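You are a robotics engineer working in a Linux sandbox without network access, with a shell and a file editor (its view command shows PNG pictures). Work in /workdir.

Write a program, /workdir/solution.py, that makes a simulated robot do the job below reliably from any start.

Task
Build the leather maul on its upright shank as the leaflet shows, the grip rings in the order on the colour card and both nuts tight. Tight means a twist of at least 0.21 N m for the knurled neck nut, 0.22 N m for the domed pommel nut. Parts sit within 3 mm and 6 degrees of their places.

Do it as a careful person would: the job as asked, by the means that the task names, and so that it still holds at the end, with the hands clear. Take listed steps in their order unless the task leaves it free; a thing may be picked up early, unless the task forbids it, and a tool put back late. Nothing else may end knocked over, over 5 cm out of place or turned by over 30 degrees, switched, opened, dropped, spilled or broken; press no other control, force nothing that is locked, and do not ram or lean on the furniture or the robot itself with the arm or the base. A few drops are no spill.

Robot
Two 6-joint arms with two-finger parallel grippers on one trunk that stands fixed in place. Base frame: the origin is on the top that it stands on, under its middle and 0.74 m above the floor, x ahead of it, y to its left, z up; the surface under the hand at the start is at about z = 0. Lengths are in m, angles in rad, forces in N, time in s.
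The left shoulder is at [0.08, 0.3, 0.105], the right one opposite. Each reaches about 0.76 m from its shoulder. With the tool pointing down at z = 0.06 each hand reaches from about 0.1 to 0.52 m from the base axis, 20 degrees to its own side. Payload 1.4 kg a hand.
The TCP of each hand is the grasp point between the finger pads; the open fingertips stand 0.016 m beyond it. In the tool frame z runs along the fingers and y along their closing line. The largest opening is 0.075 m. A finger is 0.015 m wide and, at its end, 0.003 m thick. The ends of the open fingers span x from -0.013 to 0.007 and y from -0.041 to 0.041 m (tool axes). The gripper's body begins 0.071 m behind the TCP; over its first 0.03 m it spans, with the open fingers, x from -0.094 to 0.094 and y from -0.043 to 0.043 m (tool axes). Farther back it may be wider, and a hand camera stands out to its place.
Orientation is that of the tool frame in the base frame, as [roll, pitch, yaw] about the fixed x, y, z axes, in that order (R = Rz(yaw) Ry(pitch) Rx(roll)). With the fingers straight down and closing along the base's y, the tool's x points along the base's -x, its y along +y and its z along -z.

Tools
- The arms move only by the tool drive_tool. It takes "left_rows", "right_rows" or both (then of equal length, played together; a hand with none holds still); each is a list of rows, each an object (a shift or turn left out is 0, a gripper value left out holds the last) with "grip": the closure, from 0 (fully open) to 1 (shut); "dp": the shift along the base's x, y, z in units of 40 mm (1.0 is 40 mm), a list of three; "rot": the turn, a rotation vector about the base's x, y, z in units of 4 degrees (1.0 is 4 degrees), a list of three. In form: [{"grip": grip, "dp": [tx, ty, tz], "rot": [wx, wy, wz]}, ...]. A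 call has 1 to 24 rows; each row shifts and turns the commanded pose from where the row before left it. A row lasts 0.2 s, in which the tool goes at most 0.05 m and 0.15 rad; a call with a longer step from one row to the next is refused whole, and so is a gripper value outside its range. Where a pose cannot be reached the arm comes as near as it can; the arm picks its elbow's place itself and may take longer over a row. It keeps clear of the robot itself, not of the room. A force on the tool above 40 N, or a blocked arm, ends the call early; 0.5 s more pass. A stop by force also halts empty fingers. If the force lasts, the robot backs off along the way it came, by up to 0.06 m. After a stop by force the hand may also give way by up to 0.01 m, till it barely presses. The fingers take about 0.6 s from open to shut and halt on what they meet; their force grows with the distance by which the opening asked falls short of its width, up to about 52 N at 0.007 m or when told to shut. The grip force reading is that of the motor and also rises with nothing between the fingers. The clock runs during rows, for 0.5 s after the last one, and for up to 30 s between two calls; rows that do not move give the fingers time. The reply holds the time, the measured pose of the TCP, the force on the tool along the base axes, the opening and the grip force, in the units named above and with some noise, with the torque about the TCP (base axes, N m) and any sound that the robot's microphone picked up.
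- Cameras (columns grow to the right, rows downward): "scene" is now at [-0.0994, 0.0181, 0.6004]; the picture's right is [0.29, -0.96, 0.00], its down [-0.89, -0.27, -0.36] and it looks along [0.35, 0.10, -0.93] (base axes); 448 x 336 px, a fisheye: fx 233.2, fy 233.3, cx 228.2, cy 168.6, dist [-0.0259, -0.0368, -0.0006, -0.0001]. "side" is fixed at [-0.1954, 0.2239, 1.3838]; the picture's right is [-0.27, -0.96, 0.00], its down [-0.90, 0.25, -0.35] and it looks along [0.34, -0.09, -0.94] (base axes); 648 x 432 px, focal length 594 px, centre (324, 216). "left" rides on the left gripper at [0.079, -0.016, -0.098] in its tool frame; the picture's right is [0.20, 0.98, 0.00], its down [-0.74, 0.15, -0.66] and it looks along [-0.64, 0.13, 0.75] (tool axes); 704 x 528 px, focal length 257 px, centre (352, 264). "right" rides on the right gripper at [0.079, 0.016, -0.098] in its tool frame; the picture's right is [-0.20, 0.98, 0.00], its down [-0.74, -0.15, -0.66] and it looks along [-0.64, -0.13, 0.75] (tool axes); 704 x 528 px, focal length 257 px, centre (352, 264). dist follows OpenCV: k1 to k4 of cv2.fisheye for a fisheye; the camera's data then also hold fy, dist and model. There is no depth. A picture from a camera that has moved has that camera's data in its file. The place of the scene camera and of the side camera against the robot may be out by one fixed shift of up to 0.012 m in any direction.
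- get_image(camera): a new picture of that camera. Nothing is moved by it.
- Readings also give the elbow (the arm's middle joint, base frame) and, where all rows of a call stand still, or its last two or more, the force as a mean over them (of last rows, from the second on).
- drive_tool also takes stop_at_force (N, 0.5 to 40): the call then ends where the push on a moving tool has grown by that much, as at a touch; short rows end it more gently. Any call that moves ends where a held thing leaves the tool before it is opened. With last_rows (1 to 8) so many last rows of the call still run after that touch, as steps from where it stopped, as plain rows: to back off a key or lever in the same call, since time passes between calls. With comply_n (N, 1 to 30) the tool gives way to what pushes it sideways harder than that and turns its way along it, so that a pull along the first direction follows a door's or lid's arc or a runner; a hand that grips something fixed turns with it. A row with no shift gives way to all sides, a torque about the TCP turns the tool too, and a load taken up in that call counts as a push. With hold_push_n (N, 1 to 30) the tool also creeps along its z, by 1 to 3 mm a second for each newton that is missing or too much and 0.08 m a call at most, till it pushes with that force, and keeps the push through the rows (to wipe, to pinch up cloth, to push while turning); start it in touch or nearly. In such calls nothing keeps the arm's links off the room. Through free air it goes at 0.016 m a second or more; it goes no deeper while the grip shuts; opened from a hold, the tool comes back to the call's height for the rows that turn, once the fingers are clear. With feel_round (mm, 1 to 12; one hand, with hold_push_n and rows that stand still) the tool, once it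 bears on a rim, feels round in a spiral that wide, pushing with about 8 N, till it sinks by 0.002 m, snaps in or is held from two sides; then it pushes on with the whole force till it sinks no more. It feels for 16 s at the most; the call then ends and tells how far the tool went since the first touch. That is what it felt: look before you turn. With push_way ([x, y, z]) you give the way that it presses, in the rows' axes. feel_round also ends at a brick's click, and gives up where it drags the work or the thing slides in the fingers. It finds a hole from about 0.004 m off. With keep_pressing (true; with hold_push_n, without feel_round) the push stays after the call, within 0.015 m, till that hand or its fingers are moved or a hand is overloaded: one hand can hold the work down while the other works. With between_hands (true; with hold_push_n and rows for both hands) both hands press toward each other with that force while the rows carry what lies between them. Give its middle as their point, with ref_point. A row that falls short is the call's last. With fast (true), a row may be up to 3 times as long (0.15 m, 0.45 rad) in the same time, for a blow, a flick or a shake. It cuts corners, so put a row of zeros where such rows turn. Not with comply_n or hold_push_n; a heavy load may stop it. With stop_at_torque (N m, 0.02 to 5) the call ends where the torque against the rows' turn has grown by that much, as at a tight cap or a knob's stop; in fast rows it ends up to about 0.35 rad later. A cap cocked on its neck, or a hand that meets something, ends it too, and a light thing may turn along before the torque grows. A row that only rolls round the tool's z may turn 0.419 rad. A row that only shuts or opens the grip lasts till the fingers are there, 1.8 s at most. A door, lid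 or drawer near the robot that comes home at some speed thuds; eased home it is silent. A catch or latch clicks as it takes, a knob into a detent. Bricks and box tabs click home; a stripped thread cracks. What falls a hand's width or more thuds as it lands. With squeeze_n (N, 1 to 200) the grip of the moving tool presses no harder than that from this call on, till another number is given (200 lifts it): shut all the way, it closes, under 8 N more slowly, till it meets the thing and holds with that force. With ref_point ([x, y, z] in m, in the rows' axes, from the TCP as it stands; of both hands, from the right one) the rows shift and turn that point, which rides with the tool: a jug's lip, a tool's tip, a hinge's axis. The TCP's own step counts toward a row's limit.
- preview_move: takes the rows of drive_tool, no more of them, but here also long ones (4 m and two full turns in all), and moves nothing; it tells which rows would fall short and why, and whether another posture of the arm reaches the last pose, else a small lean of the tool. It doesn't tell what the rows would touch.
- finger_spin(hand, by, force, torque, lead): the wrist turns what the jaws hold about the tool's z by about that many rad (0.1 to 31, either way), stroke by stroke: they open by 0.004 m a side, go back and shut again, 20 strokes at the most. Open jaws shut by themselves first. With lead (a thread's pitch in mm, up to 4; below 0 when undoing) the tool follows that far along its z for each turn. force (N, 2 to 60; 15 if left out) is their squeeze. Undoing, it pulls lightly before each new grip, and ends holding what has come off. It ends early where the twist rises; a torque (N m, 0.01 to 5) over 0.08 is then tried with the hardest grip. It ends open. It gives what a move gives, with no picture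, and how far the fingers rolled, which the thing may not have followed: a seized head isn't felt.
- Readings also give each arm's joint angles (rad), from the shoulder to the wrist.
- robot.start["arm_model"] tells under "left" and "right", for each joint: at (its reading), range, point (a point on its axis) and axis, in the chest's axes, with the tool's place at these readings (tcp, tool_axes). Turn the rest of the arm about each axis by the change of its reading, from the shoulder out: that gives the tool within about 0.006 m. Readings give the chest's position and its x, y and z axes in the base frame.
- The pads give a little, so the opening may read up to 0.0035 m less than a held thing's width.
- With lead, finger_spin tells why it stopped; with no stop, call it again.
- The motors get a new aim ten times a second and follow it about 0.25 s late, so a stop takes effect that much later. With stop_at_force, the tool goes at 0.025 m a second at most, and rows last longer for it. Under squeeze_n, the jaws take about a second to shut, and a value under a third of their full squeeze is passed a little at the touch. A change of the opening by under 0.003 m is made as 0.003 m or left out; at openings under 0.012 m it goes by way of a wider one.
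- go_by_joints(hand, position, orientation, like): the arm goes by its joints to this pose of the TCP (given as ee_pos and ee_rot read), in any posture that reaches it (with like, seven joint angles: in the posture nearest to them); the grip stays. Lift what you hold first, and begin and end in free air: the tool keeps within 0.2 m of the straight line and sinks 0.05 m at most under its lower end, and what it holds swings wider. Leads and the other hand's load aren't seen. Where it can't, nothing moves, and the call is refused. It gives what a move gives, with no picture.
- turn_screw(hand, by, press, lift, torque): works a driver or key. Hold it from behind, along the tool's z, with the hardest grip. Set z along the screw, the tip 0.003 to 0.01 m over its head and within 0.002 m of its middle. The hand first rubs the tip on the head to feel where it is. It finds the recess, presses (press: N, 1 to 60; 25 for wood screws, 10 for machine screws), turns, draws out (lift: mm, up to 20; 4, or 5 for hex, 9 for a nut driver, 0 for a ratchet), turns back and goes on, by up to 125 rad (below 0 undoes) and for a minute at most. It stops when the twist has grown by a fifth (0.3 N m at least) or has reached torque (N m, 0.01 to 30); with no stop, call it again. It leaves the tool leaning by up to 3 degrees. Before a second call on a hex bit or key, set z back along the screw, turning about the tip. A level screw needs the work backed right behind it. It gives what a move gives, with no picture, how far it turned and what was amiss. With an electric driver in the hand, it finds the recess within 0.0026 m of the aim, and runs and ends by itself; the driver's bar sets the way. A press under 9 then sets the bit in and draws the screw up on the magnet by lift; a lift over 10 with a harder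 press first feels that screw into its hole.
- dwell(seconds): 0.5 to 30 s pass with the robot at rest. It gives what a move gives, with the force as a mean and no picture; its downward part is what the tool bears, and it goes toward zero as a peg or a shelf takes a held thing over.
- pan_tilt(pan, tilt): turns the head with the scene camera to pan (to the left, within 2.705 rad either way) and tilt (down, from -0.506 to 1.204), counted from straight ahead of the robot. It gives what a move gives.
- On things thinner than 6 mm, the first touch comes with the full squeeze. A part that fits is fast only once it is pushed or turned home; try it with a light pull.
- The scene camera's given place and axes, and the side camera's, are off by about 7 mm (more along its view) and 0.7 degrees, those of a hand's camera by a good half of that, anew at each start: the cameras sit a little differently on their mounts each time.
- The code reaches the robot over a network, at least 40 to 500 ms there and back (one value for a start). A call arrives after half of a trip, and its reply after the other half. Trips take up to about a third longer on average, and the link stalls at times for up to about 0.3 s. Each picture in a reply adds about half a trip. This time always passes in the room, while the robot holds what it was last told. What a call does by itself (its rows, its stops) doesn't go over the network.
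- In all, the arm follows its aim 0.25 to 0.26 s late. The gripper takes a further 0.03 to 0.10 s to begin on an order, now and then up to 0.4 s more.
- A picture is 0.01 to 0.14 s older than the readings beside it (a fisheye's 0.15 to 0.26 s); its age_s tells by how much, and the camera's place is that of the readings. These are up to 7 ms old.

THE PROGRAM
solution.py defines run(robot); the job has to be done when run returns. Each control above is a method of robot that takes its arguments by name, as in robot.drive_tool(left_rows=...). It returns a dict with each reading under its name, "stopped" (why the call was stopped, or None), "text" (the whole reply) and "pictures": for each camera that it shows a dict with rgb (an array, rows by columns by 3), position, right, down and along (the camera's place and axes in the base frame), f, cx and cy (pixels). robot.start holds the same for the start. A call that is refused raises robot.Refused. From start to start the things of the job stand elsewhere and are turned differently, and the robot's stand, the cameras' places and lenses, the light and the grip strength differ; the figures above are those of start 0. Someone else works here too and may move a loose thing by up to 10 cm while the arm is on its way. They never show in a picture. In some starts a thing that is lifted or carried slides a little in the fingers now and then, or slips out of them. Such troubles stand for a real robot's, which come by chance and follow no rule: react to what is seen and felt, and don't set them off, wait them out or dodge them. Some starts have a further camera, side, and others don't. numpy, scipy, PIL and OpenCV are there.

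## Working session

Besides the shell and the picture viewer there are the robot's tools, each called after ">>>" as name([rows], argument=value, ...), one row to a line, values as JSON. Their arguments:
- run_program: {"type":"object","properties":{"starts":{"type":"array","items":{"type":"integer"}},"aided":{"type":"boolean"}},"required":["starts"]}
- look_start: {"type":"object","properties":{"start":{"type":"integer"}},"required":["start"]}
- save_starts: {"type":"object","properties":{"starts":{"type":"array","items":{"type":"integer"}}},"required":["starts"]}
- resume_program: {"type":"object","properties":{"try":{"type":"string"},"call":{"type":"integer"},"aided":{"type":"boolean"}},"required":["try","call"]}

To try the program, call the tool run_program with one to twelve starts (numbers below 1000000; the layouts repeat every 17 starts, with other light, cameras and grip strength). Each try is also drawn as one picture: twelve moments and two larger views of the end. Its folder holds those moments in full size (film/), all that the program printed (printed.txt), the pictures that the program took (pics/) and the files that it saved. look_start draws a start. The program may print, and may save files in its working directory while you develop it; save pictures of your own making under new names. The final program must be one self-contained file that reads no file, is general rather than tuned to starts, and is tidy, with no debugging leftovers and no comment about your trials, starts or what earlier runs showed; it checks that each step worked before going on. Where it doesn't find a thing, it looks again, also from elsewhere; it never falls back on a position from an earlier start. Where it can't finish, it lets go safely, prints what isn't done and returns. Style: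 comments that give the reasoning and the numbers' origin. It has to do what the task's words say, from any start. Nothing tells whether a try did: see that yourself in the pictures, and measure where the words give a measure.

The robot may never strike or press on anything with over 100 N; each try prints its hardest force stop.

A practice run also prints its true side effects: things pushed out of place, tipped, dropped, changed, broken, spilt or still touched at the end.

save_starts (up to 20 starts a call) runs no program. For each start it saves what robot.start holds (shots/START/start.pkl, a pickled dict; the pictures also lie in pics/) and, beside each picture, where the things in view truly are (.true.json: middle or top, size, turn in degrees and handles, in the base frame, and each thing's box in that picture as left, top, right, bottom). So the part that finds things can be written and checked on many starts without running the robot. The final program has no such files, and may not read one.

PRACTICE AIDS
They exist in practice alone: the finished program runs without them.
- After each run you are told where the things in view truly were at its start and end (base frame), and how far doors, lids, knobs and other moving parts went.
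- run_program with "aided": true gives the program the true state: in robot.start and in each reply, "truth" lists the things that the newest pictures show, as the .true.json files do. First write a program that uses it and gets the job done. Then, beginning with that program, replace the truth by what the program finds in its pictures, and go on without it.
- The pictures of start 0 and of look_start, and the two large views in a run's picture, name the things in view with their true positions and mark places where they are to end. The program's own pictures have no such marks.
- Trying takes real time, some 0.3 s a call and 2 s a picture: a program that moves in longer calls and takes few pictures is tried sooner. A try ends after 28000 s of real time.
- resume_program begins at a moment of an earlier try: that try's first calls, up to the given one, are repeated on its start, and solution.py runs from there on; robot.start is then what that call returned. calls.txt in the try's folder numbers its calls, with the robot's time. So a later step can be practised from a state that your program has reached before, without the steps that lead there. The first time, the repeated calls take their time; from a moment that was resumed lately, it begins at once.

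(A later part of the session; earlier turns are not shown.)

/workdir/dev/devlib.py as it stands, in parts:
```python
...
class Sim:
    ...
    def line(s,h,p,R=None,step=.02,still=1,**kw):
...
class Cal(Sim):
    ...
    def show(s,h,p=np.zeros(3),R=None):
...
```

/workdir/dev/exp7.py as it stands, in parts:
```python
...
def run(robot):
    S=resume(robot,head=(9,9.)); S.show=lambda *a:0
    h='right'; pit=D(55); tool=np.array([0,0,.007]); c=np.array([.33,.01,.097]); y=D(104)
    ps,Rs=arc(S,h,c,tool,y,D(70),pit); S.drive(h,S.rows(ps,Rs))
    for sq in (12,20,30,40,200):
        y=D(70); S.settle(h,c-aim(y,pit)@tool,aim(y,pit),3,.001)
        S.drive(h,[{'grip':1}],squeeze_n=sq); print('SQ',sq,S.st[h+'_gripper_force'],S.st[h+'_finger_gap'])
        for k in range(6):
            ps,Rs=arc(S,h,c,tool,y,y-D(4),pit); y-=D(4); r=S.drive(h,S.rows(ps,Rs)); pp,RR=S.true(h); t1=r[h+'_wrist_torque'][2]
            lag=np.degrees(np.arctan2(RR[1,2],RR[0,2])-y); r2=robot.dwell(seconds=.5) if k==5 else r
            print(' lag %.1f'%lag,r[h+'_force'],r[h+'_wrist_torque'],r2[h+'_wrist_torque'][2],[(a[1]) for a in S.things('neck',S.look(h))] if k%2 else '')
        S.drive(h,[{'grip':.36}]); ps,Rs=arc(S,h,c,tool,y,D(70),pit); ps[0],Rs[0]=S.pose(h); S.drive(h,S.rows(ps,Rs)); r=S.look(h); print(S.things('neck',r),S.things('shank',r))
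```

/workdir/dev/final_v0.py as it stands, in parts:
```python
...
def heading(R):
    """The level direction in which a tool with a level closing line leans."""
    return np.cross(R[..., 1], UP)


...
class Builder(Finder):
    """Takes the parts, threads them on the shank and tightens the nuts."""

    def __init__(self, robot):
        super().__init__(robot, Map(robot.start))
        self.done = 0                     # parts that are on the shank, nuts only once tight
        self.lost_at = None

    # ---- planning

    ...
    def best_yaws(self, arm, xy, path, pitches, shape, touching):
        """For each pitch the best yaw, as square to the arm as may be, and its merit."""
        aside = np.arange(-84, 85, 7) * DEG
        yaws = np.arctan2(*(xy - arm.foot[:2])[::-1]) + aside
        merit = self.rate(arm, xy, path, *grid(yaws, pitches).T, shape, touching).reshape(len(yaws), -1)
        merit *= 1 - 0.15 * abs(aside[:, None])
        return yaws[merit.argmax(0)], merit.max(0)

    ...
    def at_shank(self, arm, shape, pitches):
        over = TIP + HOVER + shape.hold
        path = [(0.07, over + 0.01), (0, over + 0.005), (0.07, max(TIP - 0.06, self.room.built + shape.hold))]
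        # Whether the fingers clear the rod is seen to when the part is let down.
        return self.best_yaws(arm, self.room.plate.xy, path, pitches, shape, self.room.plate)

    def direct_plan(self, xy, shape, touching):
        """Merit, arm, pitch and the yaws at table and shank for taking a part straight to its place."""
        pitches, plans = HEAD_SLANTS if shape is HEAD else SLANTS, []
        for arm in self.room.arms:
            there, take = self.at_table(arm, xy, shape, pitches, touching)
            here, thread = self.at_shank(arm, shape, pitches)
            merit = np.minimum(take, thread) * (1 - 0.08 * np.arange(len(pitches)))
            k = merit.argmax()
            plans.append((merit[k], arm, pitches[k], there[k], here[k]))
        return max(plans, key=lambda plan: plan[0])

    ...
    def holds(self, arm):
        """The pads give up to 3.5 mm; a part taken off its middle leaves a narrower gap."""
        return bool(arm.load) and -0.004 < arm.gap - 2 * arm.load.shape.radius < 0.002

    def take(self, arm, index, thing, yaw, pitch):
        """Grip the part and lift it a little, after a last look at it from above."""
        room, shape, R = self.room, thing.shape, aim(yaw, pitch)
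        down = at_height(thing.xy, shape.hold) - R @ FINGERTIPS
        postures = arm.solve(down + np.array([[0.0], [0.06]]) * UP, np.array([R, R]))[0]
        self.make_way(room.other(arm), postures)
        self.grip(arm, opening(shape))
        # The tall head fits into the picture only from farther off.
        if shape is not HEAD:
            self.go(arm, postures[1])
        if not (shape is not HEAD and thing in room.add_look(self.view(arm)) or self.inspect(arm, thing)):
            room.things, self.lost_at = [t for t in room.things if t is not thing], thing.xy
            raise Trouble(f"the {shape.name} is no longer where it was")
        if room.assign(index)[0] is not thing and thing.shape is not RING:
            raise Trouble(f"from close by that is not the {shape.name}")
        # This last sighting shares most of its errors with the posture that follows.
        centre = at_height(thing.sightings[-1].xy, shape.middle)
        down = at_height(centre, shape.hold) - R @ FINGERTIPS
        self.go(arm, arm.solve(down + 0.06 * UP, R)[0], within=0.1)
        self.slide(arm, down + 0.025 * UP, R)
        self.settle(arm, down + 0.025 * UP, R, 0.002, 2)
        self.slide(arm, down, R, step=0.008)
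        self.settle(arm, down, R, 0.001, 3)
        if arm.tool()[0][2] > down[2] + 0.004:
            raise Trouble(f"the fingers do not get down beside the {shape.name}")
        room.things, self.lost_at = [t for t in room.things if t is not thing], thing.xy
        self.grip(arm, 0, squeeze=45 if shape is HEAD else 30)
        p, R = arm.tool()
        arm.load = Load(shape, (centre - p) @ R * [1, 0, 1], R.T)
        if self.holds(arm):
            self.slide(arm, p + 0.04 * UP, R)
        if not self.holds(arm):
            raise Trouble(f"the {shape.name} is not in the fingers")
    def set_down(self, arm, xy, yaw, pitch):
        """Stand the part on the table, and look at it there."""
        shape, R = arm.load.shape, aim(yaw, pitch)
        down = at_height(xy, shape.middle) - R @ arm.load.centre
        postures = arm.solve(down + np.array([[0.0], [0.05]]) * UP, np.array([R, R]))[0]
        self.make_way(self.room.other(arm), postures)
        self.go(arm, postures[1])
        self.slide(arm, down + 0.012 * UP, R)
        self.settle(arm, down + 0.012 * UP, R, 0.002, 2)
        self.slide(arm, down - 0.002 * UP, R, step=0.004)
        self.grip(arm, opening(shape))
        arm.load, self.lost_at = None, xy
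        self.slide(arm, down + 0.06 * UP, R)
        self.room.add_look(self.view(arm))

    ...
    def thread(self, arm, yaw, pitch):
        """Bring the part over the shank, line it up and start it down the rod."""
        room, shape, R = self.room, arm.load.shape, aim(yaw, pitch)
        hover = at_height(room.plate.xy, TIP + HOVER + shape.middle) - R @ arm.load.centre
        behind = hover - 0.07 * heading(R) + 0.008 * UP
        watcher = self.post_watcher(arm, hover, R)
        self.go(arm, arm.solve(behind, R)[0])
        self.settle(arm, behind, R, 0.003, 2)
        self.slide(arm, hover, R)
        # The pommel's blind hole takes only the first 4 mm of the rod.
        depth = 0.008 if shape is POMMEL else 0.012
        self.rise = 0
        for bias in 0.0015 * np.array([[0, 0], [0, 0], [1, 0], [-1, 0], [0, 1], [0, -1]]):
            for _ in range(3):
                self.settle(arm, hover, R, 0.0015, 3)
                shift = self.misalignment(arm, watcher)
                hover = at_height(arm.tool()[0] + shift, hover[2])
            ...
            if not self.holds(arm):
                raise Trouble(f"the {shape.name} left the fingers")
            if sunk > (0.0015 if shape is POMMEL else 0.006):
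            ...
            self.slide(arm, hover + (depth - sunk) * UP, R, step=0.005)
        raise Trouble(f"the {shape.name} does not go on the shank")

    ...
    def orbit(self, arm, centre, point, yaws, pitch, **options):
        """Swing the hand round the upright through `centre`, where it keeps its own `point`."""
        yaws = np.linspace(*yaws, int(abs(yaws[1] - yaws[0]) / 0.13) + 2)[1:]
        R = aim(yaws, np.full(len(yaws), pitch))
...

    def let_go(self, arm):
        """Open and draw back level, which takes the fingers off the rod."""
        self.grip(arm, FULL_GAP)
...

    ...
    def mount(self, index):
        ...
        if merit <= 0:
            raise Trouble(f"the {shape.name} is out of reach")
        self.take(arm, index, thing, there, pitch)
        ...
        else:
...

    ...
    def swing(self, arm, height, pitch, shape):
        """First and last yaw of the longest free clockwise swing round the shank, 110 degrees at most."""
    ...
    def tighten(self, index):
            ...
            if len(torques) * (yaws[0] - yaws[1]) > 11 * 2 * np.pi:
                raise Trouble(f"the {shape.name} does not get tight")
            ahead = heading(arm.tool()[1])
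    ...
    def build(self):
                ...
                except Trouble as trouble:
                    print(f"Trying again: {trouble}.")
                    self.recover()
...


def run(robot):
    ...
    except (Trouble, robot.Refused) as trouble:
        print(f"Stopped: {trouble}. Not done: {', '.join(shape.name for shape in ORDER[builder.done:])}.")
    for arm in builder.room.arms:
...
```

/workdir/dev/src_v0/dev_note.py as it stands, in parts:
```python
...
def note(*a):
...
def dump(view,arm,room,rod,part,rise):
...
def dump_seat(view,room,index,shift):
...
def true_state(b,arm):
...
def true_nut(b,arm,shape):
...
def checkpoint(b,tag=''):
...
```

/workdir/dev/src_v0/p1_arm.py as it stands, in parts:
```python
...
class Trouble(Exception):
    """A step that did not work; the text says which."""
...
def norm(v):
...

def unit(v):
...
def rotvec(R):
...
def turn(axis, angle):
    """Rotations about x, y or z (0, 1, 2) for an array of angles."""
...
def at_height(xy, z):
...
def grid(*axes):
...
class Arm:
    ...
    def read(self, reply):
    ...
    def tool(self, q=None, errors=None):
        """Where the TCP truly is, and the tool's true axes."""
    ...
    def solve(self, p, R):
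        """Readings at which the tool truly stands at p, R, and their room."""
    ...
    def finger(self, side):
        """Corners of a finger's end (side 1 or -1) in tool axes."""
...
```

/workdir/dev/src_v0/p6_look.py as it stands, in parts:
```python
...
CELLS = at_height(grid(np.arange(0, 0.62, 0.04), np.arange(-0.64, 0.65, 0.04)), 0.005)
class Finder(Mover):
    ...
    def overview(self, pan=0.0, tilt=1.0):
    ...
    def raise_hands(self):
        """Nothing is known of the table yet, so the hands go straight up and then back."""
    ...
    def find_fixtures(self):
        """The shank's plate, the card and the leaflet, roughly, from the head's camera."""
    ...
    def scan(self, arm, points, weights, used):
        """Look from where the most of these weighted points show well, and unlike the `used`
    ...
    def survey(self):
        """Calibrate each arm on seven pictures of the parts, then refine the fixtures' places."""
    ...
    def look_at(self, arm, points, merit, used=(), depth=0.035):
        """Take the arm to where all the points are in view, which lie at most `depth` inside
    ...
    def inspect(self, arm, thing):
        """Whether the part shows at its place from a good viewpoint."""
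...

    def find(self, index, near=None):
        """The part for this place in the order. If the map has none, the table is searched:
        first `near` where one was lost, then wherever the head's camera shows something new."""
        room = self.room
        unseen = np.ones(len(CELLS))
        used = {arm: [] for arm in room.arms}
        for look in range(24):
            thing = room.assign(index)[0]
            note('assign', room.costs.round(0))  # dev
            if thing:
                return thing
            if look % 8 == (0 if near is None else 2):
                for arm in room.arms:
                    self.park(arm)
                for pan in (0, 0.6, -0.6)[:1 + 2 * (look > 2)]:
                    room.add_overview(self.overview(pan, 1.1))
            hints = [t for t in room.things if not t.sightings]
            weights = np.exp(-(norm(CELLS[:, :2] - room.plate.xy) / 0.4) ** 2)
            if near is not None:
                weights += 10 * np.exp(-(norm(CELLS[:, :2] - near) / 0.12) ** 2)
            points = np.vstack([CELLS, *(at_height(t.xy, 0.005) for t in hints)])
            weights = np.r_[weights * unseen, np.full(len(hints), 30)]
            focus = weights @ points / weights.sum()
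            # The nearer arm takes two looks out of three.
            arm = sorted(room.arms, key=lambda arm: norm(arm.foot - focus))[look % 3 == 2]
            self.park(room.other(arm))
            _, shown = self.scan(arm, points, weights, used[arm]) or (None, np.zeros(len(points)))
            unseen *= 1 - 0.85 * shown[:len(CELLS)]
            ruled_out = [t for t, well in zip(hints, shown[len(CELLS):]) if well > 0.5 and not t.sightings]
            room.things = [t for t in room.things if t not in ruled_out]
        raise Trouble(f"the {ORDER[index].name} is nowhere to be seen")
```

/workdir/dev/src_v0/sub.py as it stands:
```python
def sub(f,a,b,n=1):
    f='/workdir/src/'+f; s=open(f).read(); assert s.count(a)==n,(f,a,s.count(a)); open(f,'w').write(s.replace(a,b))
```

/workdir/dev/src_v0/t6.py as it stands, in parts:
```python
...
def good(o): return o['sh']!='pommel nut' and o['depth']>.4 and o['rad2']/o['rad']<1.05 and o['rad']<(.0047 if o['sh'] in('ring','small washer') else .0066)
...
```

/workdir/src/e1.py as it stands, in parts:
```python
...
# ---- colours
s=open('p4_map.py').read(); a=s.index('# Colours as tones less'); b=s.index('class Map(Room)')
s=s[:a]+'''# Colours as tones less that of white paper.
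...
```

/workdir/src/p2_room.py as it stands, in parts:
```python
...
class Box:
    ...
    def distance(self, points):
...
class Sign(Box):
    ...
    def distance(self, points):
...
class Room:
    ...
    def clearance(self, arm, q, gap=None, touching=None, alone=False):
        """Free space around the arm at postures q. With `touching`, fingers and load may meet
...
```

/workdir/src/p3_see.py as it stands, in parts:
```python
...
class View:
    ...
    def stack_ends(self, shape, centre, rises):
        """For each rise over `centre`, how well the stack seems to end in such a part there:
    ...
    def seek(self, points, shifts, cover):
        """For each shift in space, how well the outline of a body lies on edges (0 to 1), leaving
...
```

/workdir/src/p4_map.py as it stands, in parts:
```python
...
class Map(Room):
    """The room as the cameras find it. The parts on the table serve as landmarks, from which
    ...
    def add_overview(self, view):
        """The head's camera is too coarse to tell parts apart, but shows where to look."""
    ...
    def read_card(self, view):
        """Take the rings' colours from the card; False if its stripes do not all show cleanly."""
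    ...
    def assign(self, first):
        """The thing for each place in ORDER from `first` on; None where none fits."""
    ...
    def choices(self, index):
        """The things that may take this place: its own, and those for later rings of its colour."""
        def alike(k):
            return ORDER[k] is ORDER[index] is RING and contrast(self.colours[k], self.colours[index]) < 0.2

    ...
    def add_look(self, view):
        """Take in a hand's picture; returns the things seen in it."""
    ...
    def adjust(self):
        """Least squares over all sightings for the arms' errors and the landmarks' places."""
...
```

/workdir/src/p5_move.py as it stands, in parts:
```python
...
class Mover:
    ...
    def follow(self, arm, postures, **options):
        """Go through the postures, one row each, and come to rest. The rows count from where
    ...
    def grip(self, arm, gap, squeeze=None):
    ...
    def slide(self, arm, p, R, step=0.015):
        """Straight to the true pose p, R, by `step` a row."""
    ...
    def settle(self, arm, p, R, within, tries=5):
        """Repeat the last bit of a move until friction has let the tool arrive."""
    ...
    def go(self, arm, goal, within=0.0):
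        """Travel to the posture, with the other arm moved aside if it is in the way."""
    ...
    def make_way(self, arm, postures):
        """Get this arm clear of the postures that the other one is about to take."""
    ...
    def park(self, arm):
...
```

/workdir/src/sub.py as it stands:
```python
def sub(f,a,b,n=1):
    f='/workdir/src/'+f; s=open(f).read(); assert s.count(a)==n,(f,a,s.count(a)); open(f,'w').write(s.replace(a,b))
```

```bash
cd /workdir/src; python3 - <<'E'
from sub import sub
sub('p4_map.py','self.colours[index]) < 0.2','self.colours[index]) < 0.3')
s=open('p6_look.py').read(); a=s.index('    def find(self, index')
s=s[:a]+'''    def find(self, index, near=None):
        """The parts that may take this place in the order. Each part is told from the others with
        more certainty when all are known, so the table is searched while any is missing: first
        `near` where one was lost, then wherever the head's camera shows something new."""
        room = self.room
        unseen = np.ones(len(CELLS))
        used = {arm: [] for arm in room.arms}
        for look in range(24):
            if all(room.assign(index)):
                break
            note('assign', room.costs.round(0))  # dev
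            if look % 8 == (0 if near is None else 2):
                for arm in room.arms:
                    self.park(arm)
                for pan in (0, 0.6, -0.6)[:1 + 2 * (look > 2)]:
                    room.add_overview(self.overview(pan, 1.1))
            hints = [t for t in room.things if not t.sightings]
            weights = np.exp(-(norm(CELLS[:, :2] - room.plate.xy) / 0.4) ** 2)
            if near is not None:
                weights += 10 * np.exp(-(norm(CELLS[:, :2] - near) / 0.12) ** 2)
            points = np.vstack([CELLS, *(at_height(t.xy, 0.005) for t in hints)])
            weights = np.r_[weights * unseen, np.full(len(hints), 30)]
            focus = weights @ points / weights.sum()
            # The nearer arm takes two looks out of three.
            arm = sorted(room.arms, key=lambda arm: norm(arm.foot - focus))[look % 3 == 2]
            self.park(room.other(arm))
            _, shown = self.scan(arm, points, weights, used[arm]) or (None, np.zeros(len(points)))
            unseen *= 1 - 0.85 * shown[:len(CELLS)]
            ruled_out = [t for t, well in zip(hints, shown[len(CELLS):]) if well > 0.5 and not t.sightings]
            room.things = [t for t in room.things if t not in ruled_out]
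        note('assigned', room.costs.round(0))  # dev
        return room.choices(index)

    def rise(self, arm, index, expected=0.004):
        """How far over its seat a part shows on the shank; None if the stack ends below it. If the
        hand's present view shows it between its seat and `expected` that will do; else up to
        three more views are added."""
        shape = ORDER[index]
        centre = at_height(self.room.plate.xy, SEATS[index] + shape.middle)
        rises = np.arange(-0.016, max(min(TIP - SEATS[index], 0.08), 0.03), 0.0005)
        points = centre + np.array([[0, 0, -0.01], [0, 0, 0.03]])

        def merit(ray):
            slope = np.arcsin(-unit(ray)[:, 2])
            return np.exp(-((norm(ray) - 0.17) / 0.1) ** 2 - ((slope - 0.3) / 0.4) ** 2)

        scores, used = [], []
        while True:
            view = self.view(arm)
            scores.append(view.stack_ends(shape, centre, rises))
            used.append(arm.q)
            score = np.mean(scores, 0)
            # The plain head shows with a score of 0.4 or more, the other parts with 0.5 to 0.9.
            rise = rises[score.argmax()] if score.max() > 0.33 else -1
            note('   rise', rise * 1e3, score.max(), 'this view', rises[scores[-1].argmax()] * 1e3, scores[-1].max())  # dev
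            dump_seat(view, self.room, index, rise)  # dev
            if -0.004 < rise < expected or len(used) > 3 or not self.look_at(arm, points, merit, used, 0.05):
                return rise if rise > -0.004 else None
'''
open('p6_look.py','w').write(s)
E
cat > p7_job.py <<'E'
from p6_look import *  # build


# ---------------------------------------------------------------------------- the job

FINGERTIPS = np.array([0, 0, 0.015])      # the point between the fingertips, in tool axes
PADS = np.array([0, 0, 0.007])            # the point that takes a nut on the shank
HOVER = 0.010                             # a part is lined up this far over the shank's tip
# The tool cannot stand upright as high as the tip, and from 35 degrees on its camera comes too
# near the table at a flat part. So parts are taken at a slant, and threaded at the same one.
SLANTS = np.array([30, 35, 25, 40]) * DEG
HEAD_SLANTS = np.array([55, 50, 45, 40, 35, 30]) * DEG
ANY_SLANTS = np.array([30, 20, 10, 0, -10, -20, -30]) * DEG
FIRST_TURN = 70 * DEG                     # lets the pommel's thread catch
# For each nut: the twist asked for (N m), its thread's lead, and how far over its final middle
# it is gripped at first and at last. The neck nut is gripped high, as the fingers have to stay
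# over the wide washer; the pommel is gripped low, as they would slip off its dome.
NUTS = {NECK_NUT: (0.21, 0.00175, 0.007, 0.0045), POMMEL: (0.22, 0.00125, 0.005, -0.001)}


class Load:
    """A part in a hand. `centre` and `axes` are its pose in tool axes, `home` the place, yaw and
    pitch at which it was taken."""

    def __init__(self, shape, centre, axes, home):
        self.shape, self.centre, self.axes, self.home = shape, centre, axes, home


def heading(R):
    """The level direction in which a tool with a level closing line leans."""
    return np.cross(R[..., 1], UP)


def opening(shape):
    return min(2 * shape.radius + 0.02, FULL_GAP)


class Builder(Finder):
    """Takes the parts, threads them on the shank and tightens the nuts."""

    def __init__(self, robot):
        super().__init__(robot, Map(robot.start))
        self.done = 0                     # parts that are on the shank, nuts only once tight
        self.lost_at = None               # where the present part was last known to be
        self.tried = []                   # arm, place and tool axes of each attempt at the present part

    # ---- planning

    def rate(self, arm, xy, path, yaw, pitch, shape, touching):
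        """Merit, for each yaw and pitch, of taking the fingertips through `path`, which lists
        distance back from xy, height and added yaw. It is above 0 if the joints have room and
        nothing is touched."""
        R = np.array([aim(yaw + turned, pitch) for _, _, turned in path])
        points = np.array([at_height(xy, z) - back * heading(axes) for (back, z, _), axes in zip(path, R)])
        q, room = arm.solve(points - R @ FINGERTIPS, R)
        free = self.room.clearance(arm, q, opening(shape), touching, alone=True)
        return np.minimum((room - 0.05) / 0.25, (free - 0.001) / 0.015).min(0).clip(None, 1)

    def novelty(self, arm, xy, yaw, pitch):
        """An attempt that failed counts against those like it, so that the next one differs."""
        R, factor = aim(yaw, pitch), np.ones(np.shape(yaw))
        for other, place, before in self.tried:
            if other is arm and norm(place - xy) < 0.02:
                factor = factor * np.where(norm(rotvec(R @ before.T)) < 0.3, 0.4, 1)
        return factor

    def best_yaws(self, arm, xy, path, pitches, shape, touching):
        """For each pitch the best yaw, as square to the arm as may be, and its merit."""
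        aside = np.arange(-84, 85, 7) * DEG
        yaws = np.arctan2(*(xy - arm.foot[:2])[::-1]) + aside
        ways = grid(yaws, pitches).T
        merit = self.rate(arm, xy, path, *ways, shape, touching) * self.novelty(arm, xy, *ways)
        merit = merit.reshape(len(yaws), -1) * (1 - 0.15 * abs(aside[:, None]))
        return yaws[merit.argmax(0)], merit.max(0)

    def at_table(self, arm, xy, shape, pitches, touching):
        return self.best_yaws(arm, xy, [(0, shape.hold + rise, 0) for rise in (0, 0.03, 0.06)], pitches, shape, touching)

    def at_shank(self, arm, shape, pitches):
        on = TIP + shape.hold
        path = [(0.07, on + HOVER + 0.01, 0), (0, on + HOVER + 0.005, 0)]
        if shape is POMMEL:
            path += [(0, on, -FIRST_TURN / 2), (0, on + HOVER, -FIRST_TURN), (0.07, on, -FIRST_TURN)]
        else:
            # Whether the fingers clear the rod is seen to when the part is let down.
            path += [(0.07, max(TIP - 0.06, self.room.built + shape.hold), 0)]
        return self.best_yaws(arm, self.room.plate.xy, path, pitches, shape, self.room.plate)

    def direct_plan(self, xy, shape, touching):
        """Merit, arm, pitch and the yaws at table and shank for taking a part straight to its place."""
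        pitches, plans = HEAD_SLANTS if shape is HEAD else SLANTS, []
        for arm in self.room.arms:
            there, take = self.at_table(arm, xy, shape, pitches, touching)
            here, thread = self.at_shank(arm, shape, pitches)
            merit = np.minimum(take, thread) * (1 - 0.08 * np.arange(len(pitches)))
            k = merit.argmax()
            plans.append((merit[k], arm, pitches[k], there[k], here[k]))
        return max(plans, key=lambda plan: plan[0])

    def free_spot(self, arm, thing, pitch, better_than):
        """Where this arm can set the part down so that it can then be taken to the shank, and the yaw."""
        # Between the arms' feet and the shank there is sure to be table.
        spots = grid(np.arange(0.14, 0.43, 0.02), np.arange(-0.34, 0.35, 0.02))
        space = self.room.distance(at_height(spots, 0), thing) - thing.shape.radius
        order = np.argsort(norm(spots - self.room.plate.xy) + 0.5 * abs(norm(spots - arm.foot[:2]) - 0.3) - 2 * space.clip(0, 0.05))
        for xy in spots[order][space[order] > 0.025][:90:3]:
            yaw, merit = self.at_table(arm, xy, thing.shape, [pitch], thing)
            if merit[0] > 0.2 and self.direct_plan(xy, thing.shape, thing)[0] > better_than:
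                return xy, yaw[0]
        return None

    def relay_plan(self, thing, better_than):
        """Arm, yaw and pitch for taking a part that cannot go straight to the shank, and the
        place and yaw for setting it down where it can; or None."""
        plans = []
        for arm in self.room.arms:
            yaws, merits = self.at_table(arm, thing.xy, thing.shape, ANY_SLANTS, thing)
            plans += [(merit, arm, yaw, pitch) for merit, yaw, pitch in zip(merits, yaws, ANY_SLANTS) if merit > 0]
        for _, arm, yaw, pitch in sorted(plans, key=lambda plan: -plan[0])[:6]:
            spot = self.free_spot(arm, thing, pitch, better_than)
            if spot:
                return arm, yaw, pitch, spot
        return None

    def swing_plan(self, shape, height):
        """Arm, pitch and the first and last yaw of the longest free clockwise swing round the
        shank, 110 degrees at most. The flatter the hand, the better its wrist lies for the twist."""
        xy, plans = self.room.plate.xy, []
        path = [(0, height - 0.005, 0), (0, height + 0.005, 0), (0.02, height - 0.005, 0)]
        for pitch in np.array([55, 50, 45, 40]) * DEG:
            for arm in self.room.arms:
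                yaws = np.arctan2(*(xy - arm.foot[:2])[::-1]) + np.arange(90, -91, -5) * DEG
                merit = self.rate(arm, xy, path, yaws, np.full(len(yaws), pitch), shape, self.room.plate)
                spans = [(k, k + steps) for steps in range(6, 23) for k in range(len(yaws) - steps)]
                spans = [(a, b) for a, b in spans if merit[a:b + 1].min() > 0.3]
                if spans:
                    a, b = max(spans, key=lambda span: span[1] - span[0] - 0.01 * abs(sum(span) + 1 - len(yaws)))
                    worth = (b - a) * self.novelty(arm, xy, yaws[[a, b]].mean(), pitch) - 4 * abs(norm(xy - arm.foot[:2]) - 0.3)
                    plans.append((worth, arm, pitch, yaws[[a, b]]))
        if not plans:
            raise Trouble(f"no hand can swing round the {shape.name}")
        return max(plans, key=lambda plan: plan[0])[1:]

    # ---- taking and setting down

    def holds(self, arm):
        """The pads give up to 3.5 mm; a part taken off its middle leaves a narrower gap."""
        return bool(arm.load) and -0.004 < arm.gap - 2 * arm.load.shape.radius < 0.002

    def take(self, arm, index, thing, yaw, pitch):
        """Grip the part and lift it a little, after a last look at it from above."""
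        room, shape, R = self.room, thing.shape, aim(yaw, pitch)
        self.tried.append((arm, thing.xy, R))
        down = at_height(thing.xy, shape.hold) - R @ FINGERTIPS
        postures = arm.solve(down + np.array([[0.0], [0.06]]) * UP, np.array([R, R]))[0]
        self.make_way(room.other(arm), postures)
        self.grip(arm, opening(shape))
        # The tall head fits into the picture only from farther off.
        if shape is not HEAD:
            self.go(arm, postures[1])
        if not (shape is not HEAD and thing in room.add_look(self.view(arm)) or self.inspect(arm, thing)):
            room.things, self.lost_at = [t for t in room.things if t is not thing], thing.xy
            raise Trouble(f"the {shape.name} is no longer where it was")
        if thing not in room.choices(index):
            raise Trouble(f"from close by that is not the {shape.name} wanted")
        if self.rate(arm, thing.xy, [(0, shape.hold, 0)], yaw, pitch, shape, thing) < -0.2:
            raise Trouble(f"something has come in the way beside the {shape.name}")
        # This last sighting shares most of its errors with the posture that follows.
        centre = at_height(thing.sightings[-1].xy, shape.middle)
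        down = at_height(centre, shape.hold) - R @ FINGERTIPS
        self.go(arm, arm.solve(down + 0.06 * UP, R)[0], within=0.1)
        self.slide(arm, down + 0.025 * UP, R)
        self.settle(arm, down + 0.025 * UP, R, 0.002, 2)
        self.slide(arm, down, R, step=0.008)
        self.settle(arm, down, R, 0.001, 3)
        note('take', shape.name, arm.hand, round(yaw / DEG), round(pitch / DEG), 'off', (arm.tool()[0] - down) * 1e3, 'map', (thing.xy - centre[:2]) * 1e3)  # dev
        if arm.tool()[0][2] > down[2] + 0.004:
            raise Trouble(f"the fingers do not get down beside the {shape.name}")
        room.things, self.lost_at = [t for t in room.things if t is not thing], thing.xy
        self.grip(arm, 0, squeeze=45 if shape is HEAD else 30)
        p, R = arm.tool()
        arm.load = Load(shape, (centre - p) @ R * [1, 0, 1], R.T, (thing.xy, yaw, pitch))
        if not self.holds(arm):
            arm.load = None
            raise Trouble(f"the fingers did not close on the {shape.name}")
        self.slide(arm, p + 0.04 * UP, R)
        note('gap', arm.gap * 1e3)  # dev
        if not self.holds(arm):
            raise Trouble(f"the {shape.name} did not stay in the fingers")

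    def set_down(self, arm, xy, yaw, pitch):
        """Stand the part on the table, and look at it there."""
        shape, R = arm.load.shape, aim(yaw, pitch)
        down = at_height(xy, shape.middle) - R @ arm.load.centre
        postures = arm.solve(down + np.array([[0.0], [0.05]]) * UP, np.array([R, R]))[0]
        self.make_way(self.room.other(arm), postures)
        self.go(arm, postures[1])
        self.slide(arm, down + 0.012 * UP, R)
        self.settle(arm, down + 0.012 * UP, R, 0.002, 2)
        self.slide(arm, down - 0.002 * UP, R, step=0.004)
        self.grip(arm, opening(shape))
        arm.load, self.lost_at = None, xy
        self.slide(arm, down + 0.06 * UP, R)
        self.room.add_look(self.view(arm))

    # ---- threading

    def post_watcher(self, arm, used):
        """Bring the other hand's camera to where it sees part and rod from the side, unlike the
        `used` postures; False if there is no such place."""
        room, watcher, now = self.room, self.room.other(arm), arm.q
        p, R = arm.tool()
        lowered = arm.solve(p - 0.08 * UP, R)[0]
        points = at_height(room.plate.xy, TIP + np.array([-0.03, 0.025])[:, None])[:, 0] if False else at_height(room.plate.xy, TIP) + np.array([[0, 0, -0.03], [0, 0, 0.025]])

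        def merit(ray):
            square = abs(unit(ray[:, :2]) @ R[:2, 1])
            slope = np.arcsin(-unit(ray)[:, 2])
            return (square > 0.6) * square * np.exp(-((norm(ray) - 0.17) / 0.15) ** 2 - ((slope - 0.25) / 0.5) ** 2)

        def leaves_room(q):
            arm.q = lowered
            free = room.clearance(watcher, q) > 0.02
            arm.q = now
            return free

        return self.look_at(watcher, points, merit, used, 0.09, leaves_room)

    def misalignment(self, arm, watched):
        """The level shift that brings the part over the rod, and where the rod stands. Each camera
        measures the rod against the part across its own line of sight, so its calibration drops
        out. What no camera shows is taken from the map."""
        room, load = self.room, arm.load
        p, R = arm.tool()
        centre = p + R @ load.centre
        lines, rod_at, part_at = [R[:, 1], heading(R)], np.zeros(2), np.zeros(2)
        for k, viewer in enumerate((arm, room.other(arm))[:1 + watched]):
            view = self.view(viewer)
            rod = view.rod(room.plate.xy, max(room.built + 0.002, TIP - 0.055))
            # The fingers centre the part in their own camera's view.
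            part = self.part_seen(arm, view) if k else 0
            note('   rod', viewer.hand, rod and rod * 1e3, 'range', norm(centre - view.p))  # dev
            dump(view, arm, room, rod or 0, part or 0, 0)  # dev
            if rod is not None and part is not None:
                lines[k], rod_at[k], part_at[k] = view.across(centre), rod, part
        rod_xy, part_xy = (np.linalg.solve(np.array(lines)[:, :2], offsets) for offsets in (rod_at, part_at))
        return at_height(room.plate.xy + rod_xy - centre[:2] - part_xy, 0), room.plate.xy + rod_xy

    def part_seen(self, arm, view):
        """How far across the view the bottom of the held part shows from where it should be; None
        if it does not show. It may have slid in the fingers, or turned about their closing line."""
        load = arm.load
        p, R = arm.tool()
        centre = p + R @ load.centre
        across = view.across(centre)
        near_finger = min((p + arm.finger(side) @ R.T for side in (1, -1)), key=lambda corners: norm(corners.mean(0) - view.p))
        shifts = grid(np.arange(-0.01, 0.0101, 0.00025), np.arange(-0.01, 0.0101, 0.0005))
        tilts = np.arange(-15, 16, 3) * DEG
        axes = R @ turn(1, tilts) @ load.axes
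        scores = np.array([view.seek(centre + load.shape.points @ each.T, shifts @ [across, UP], near_finger) for each in axes])
        # Of fits that are nearly as good, the one nearest to how the part was taken is likeliest.
        scores -= 0.05 * (norm(shifts) / 0.008) ** 2 + 0.04 * (tilts[:, None] / (12 * DEG)) ** 2
        tilt, k = np.unravel_index(scores.argmax(), scores.shape)
        note('   part', shifts[k] * 1e3, tilts[tilt] / DEG, scores.max())  # dev
        if scores.max() < 0.4:
            return None
        if abs(tilts[tilt]) > 10 * DEG:
            raise Trouble(f"the {load.shape.name} has turned in the fingers")
        return shifts[k, 0] - load.shape.middle * axes[tilt, :, 2] @ across

    def thread(self, arm, yaw, pitch):
        """Bring the part over the shank, line it up and start it down the rod. Returns where the
        TCP is when the part is level with the tip."""
        room, shape, R = self.room, arm.load.shape, aim(yaw, pitch)
        self.tried.append((arm, room.plate.xy, R))
        hover = at_height(room.plate.xy, TIP + HOVER + shape.middle) - R @ arm.load.centre
        behind = hover - 0.07 * heading(R) + 0.008 * UP
        self.make_way(room.other(arm), arm.solve(hover, R)[0][None])
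        self.go(arm, arm.solve(behind, R)[0])
        self.settle(arm, behind, R, 0.003, 2)
        self.slide(arm, hover, R)
        # Pressing 12 mm past a miss takes about 4 N, and leaves the hand within 3 mm of the tip.
        depth, posts = 0.008 if shape is POMMEL else 0.012, []
        for _ in range(3):
            watched = self.post_watcher(arm, posts)
            posts.append(room.other(arm).q)
            for _ in range(3):
                self.settle(arm, hover, R, 0.0015, 3)
                shift, rod = self.misalignment(arm, watched)
                hover = at_height(arm.tool()[0] + shift, hover[2])
                note('align', shift * 1e3)  # dev
                if norm(shift) < 0.004:
                    break
            touch = hover - HOVER * UP
            self.settle(arm, touch + 0.006 * UP, R, 0.0006, 5)
            note('aimed', (arm.tool()[0] - touch) * 1e3)  # dev
            true_state(self, arm)  # dev
            self.slide(arm, touch - depth * UP, R, step=0.0016)
            sunk = touch[2] - arm.tool()[0][2]
            note('sunk', sunk * 1e3, (arm.tool()[0] - touch) * 1e3, arm.force)  # dev
            if not self.holds(arm):
                raise Trouble(f"the {shape.name} left the fingers")
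            if self.catches(arm, yaw, pitch) if shape is POMMEL else sunk > 0.006:
                room.plate.xy = (room.plate.xy + rod) / 2
                return touch
            self.slide(arm, hover + (depth - sunk) * UP * (shape is not POMMEL), R, step=0.005)
        raise Trouble(f"the {shape.name} does not go on the shank")

    def catches(self, arm, yaw, pitch):
        """The pommel's blind hole takes only 4 mm of the rod, too little to tell from a miss. So
        it gets a first turn while it is pressed on, and then has to withstand a light pull."""
        self.park(self.room.other(arm))
        p, R = arm.tool()
        checkpoint(self, 'catch')  # dev
        self.orbit(arm, p + R @ arm.load.centre, arm.load.centre, (yaw, yaw - FIRST_TURN), pitch)
        p, R = arm.tool()
        self.slide(arm, p + 0.016 * UP, R, step=0.004)
        lifted = arm.tool()[0][2] - p[2]
        note('pulled', lifted * 1e3, arm.force)  # dev
        if lifted < 0.004:
            self.slide(arm, arm.tool()[0] - 0.012 * UP, R)
        return lifted < 0.004

    def let_down(self, arm, touch, yaw, pitch):
        """Take the part as far down as the gripper's body allows; it slides the rest by itself."""
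        # The body begins 0.086 behind the fingertips; from 53 degrees on it passes behind the rod.
        depth = TIP - self.room.built - 0.002
        if pitch < 53 * DEG:
            depth = min(depth, 0.07 / np.cos(pitch) - 0.005 + arm.load.shape.hold)
        while touch[2] - arm.tool()[0][2] < depth - 0.004:
            before = arm.tool()[0][2]
            self.slide(arm, at_height(touch, max(before - 0.03, touch[2] - depth)), aim(yaw, pitch), step=0.006)
            if before - arm.tool()[0][2] < 0.002 or norm(arm.force) > 15:
                break
        note('let down', (touch[2] - arm.tool()[0][2]) * 1e3, depth * 1e3, arm.force)  # dev

    def orbit(self, arm, centre, point, yaws, pitch):
        """Swing the hand round the upright through `centre`, where it keeps its own `point`.
        Returns why it was cut short, or None."""
        yaws = np.linspace(*yaws, int(abs(yaws[1] - yaws[0]) / 0.13) + 2)[1:]
        R = aim(yaws, np.full(len(yaws), pitch))
        return self.follow(arm, arm.solve(centre - R @ point, R)[0])

    def let_go(self, arm):
        """Open and draw back level, which takes the fingers off the rod."""
        self.grip(arm, FULL_GAP)
        arm.load = None
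        p, R = arm.tool()
        self.slide(arm, p - 0.07 * heading(R) + 0.005 * UP, R)

    def mount(self, index):
        """Get one part from the table onto the shank. Returns the arm that did it, or None if the
        part has only been brought within reach."""
        shape = ORDER[index]
        things = self.find(index, self.lost_at)
        if not things:
            raise Missing(f"the {shape.name} is nowhere to be seen")
        thing = max(things, key=lambda thing: self.direct_plan(thing.xy, shape, thing)[0])
        merit, arm, pitch, there, here = self.direct_plan(thing.xy, shape, thing)
        note('plan', index, shape.name, thing.xy, merit, arm.hand)  # dev
        relay = merit < 0.15 and self.relay_plan(thing, max(2 * merit, 0.1))
        if relay:
            arm, yaw, pitch, spot = relay
            note('relay', thing.xy, spot[0])  # dev
            self.take(arm, index, thing, yaw, pitch)
            self.set_down(arm, *spot, pitch)
            return None
        if merit <= 0:
            raise Trouble(f"the {shape.name} is out of reach")
        self.take(arm, index, thing, there, pitch)
        touch = self.thread(arm, here, pitch)
        self.lost_at, arm.load.home = self.room.plate.xy, None
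        if shape is not POMMEL:
            self.let_down(arm, touch, here, pitch)
        self.let_go(arm)
        return arm

    # ---- at the shank

    def close_in(self, shape, centre):
        """Bring open fingers round a part on the shank. Returns arm, pitch and swing."""
        arm, pitch, yaws = self.swing_plan(shape, centre[2])
        note('close in', arm.hand, pitch / DEG, yaws / DEG)  # dev
        R = aim(np.linspace(*yaws, 7), np.full(7, pitch))
        self.tried.append((arm, centre[:2], R[3]))
        self.make_way(self.room.other(arm), arm.solve(centre - R @ PADS, R)[0])
        there, R = centre - R[3] @ PADS, R[3]
        self.grip(arm, opening(shape))
        self.go(arm, arm.solve(there - 0.06 * heading(R) + 0.01 * UP, R)[0])
        self.slide(arm, there, R)
        return arm, pitch, yaws

    def press_home(self, index, rise):
        """Carry a part that sticks on the rod down to its seat."""
        shape = ORDER[index]
        arm = self.close_in(shape, at_height(self.room.plate.xy, SEATS[index] + shape.height + rise))[0]
        self.grip(arm, 0, squeeze=20)
        p, R = arm.tool()
        if arm.gap > shape.radius:
            self.slide(arm, p - (rise + 0.004) * UP, R, step=0.004)
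        self.let_go(arm)
        return arm

    def stroke(self, arm, shape, centre, yaws, pitch):
        """Swing back with open fingers, shut them and swing forward. Returns the gap at the grip
        and the twist at the end, which is None if the fingers slipped off."""
        R = aim(yaws[0], pitch)
        back = np.arctan2(*(heading(arm.tool()[1]) @ turn(2, yaws[0]))[1::-1])
        stopped = self.orbit(arm, centre, PADS, (yaws[0] + back, yaws[0]), pitch)
        if stopped:
            raise Trouble(f"the {arm.hand} hand cannot swing round the {shape.name} ({stopped})")
        self.settle(arm, centre - R @ PADS, R, 0.0015, 3)
        self.grip(arm, 0, squeeze=200)
        gap, twist = arm.gap, None
        if abs(gap - 2 * shape.radius) < 0.005 and not self.orbit(arm, centre, PADS, yaws, pitch):
            twist = arm.torque[2]
        note('stroke', round((yaws[0] - yaws[1]) / DEG), gap * 1e3, arm.gap * 1e3, twist, arm.force, (arm.tool()[0] + arm.tool()[1] @ PADS - centre) * 1e3, self.robot.log[-1][2].get(arm.hand + '_gripper_force'))  # dev
        true_nut(self, arm, shape)  # dev
        self.grip(arm, opening(shape))
        return gap, twist

    def tighten(self, index):
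        """Run a nut down in long strokes and tighten it in short ones, with the hardest grip.
        On a tight nut the fingers slip round at about 0.35 N m, which the thread bears. No stroke
        is stopped by torque, since the wound-up arm would then spring back and loosen the nut."""
        shape = ORDER[index]
        wanted, lead, first, last = NUTS[shape]
        seat = at_height(self.room.plate.xy, SEATS[index] + shape.middle)
        arm, pitch, long = self.close_in(shape, seat + first * UP)
        short = long.mean() + np.array([13, -13]) * DEG
        # Strokes on the loose nut show the joints' friction, 0.06 N m or so, which is taken off.
        idle, firm = [0.06], 0
        turns, lift, resists, misses = 0, 0, False, 0
        while firm < 2:
            if turns > 11 or misses > 8:
                raise Trouble(f"the {shape.name} does not get tight")
            yaws = short if resists else long
            gap, twist = self.stroke(arm, shape, seat + (max(first - lead * turns, last) + lift) * UP, yaws, pitch)
            if gap < shape.radius:
                self.let_go(arm)
                raise Missing(f"the fingers find no {shape.name} on the shank")
            # A gap wider than the nut is that of the washer under it.
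            lift += 0.0015 * (gap > 2 * shape.radius + 0.005)
            turns += (yaws[0] - yaws[1]) / (2 * np.pi)
            net = None if twist is None else twist - np.median(idle)
            if net is not None and net < 0.1:
                idle, resists = idle + [twist], False
            elif resists and net is not None and net > wanted + 0.04:
                firm += 1
            else:
                resists, misses = True, misses + 1
        self.let_go(arm)
        return arm

    # ---- the whole

    def put_on(self, index):
        """One attempt at a place in the order; whether the part is then there for good."""
        room, shape = self.room, ORDER[index]
        # A part that was let go or lost at the shank may be on it already.
        at_shank = self.lost_at is not None and norm(self.lost_at - room.plate.xy) < 0.03
        arm = min(room.arms, key=lambda arm: norm(arm.foot[:2] - room.plate.xy)) if at_shank else self.mount(index)
        if not arm:
            return False
        try:
            if shape in NUTS:
                room.built = SEATS[index + 1]
                checkpoint(self, 'tighten')  # dev
                arm = self.tighten(index)
            rise = self.rise(arm, index)
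            if shape in NUTS:
                # Gap and twist have told that the nut is on and tight; steel and dome show less surely.
                if rise is not None and rise > 0.004:
                    print(f"The {shape.name} is tight, but seems to stand {1000 * rise:.0f} mm over its seat.")
            elif rise is None:
                raise Missing(f"the {shape.name} does not show on the shank")
            elif rise > 0.004:
                self.press_home(index, rise)
                raise Trouble(f"the {shape.name} stuck {1000 * rise:.0f} mm over its seat")
        except Missing:
            room.built, self.lost_at = SEATS[index], room.plate.xy + 0.031
            raise
        room.built = SEATS[index + 1]
        return True

    def recover(self):
        """After a fault: get the hands empty and into free space, an empty one first."""
        for arm in sorted(self.room.arms, key=lambda arm: bool(arm.load)):
            p, R = arm.tool()
            at_shank = norm(p[:2] - self.room.plate.xy) < 0.04
            if arm.load and arm.load.home and (self.holds(arm) if at_shank else arm.gap > 0.005):
                if at_shank:
                    self.slide(arm, p + max(TIP + HOVER + arm.load.shape.middle - (p + R @ arm.load.centre)[2], 0) * UP, R)
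                    self.slide(arm, arm.tool()[0] - 0.07 * heading(R), R)
                self.set_down(arm, *arm.load.home)
                continue
            if arm.load:
                arm.load, self.lost_at = None, p[:2]
            if at_shank:
                self.let_go(arm)
            else:
                self.grip(arm, FULL_GAP)
                if p[2] < 0.06:
                    self.slide(arm, at_height(p, 0.08), R)

    def prepare(self):
        self.raise_hands()
        self.find_fixtures()
        self.survey()
        self.read_card()
        if all(self.room.assign(0)):
            self.room.things = [thing for thing in self.room.things if thing.sightings]
        self.room.adjust()

    def build(self):
        while self.done < len(ORDER):
            for attempt in range(12):
                checkpoint(self, self.done)  # dev
                try:
                    if attempt:
                        self.recover()
                    if self.put_on(self.done):
                        break
                except Trouble as trouble:
                    print(f"Trying again: {trouble}.")
            else:
                raise Trouble(f"the {ORDER[self.done].name} could not be put on")
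            self.done, self.lost_at, self.tried = self.done + 1, None, []


def run(robot):
    builder = Builder(robot)
    try:
        builder.prepare()
        builder.build()
    except Trouble as trouble:
        print(f"Stopped: {trouble}. Not done: {', '.join(shape.name for shape in ORDER[builder.done:])}.")
    for arm in builder.room.arms:
        builder.park(arm)
E
```

```text
(no output)
```

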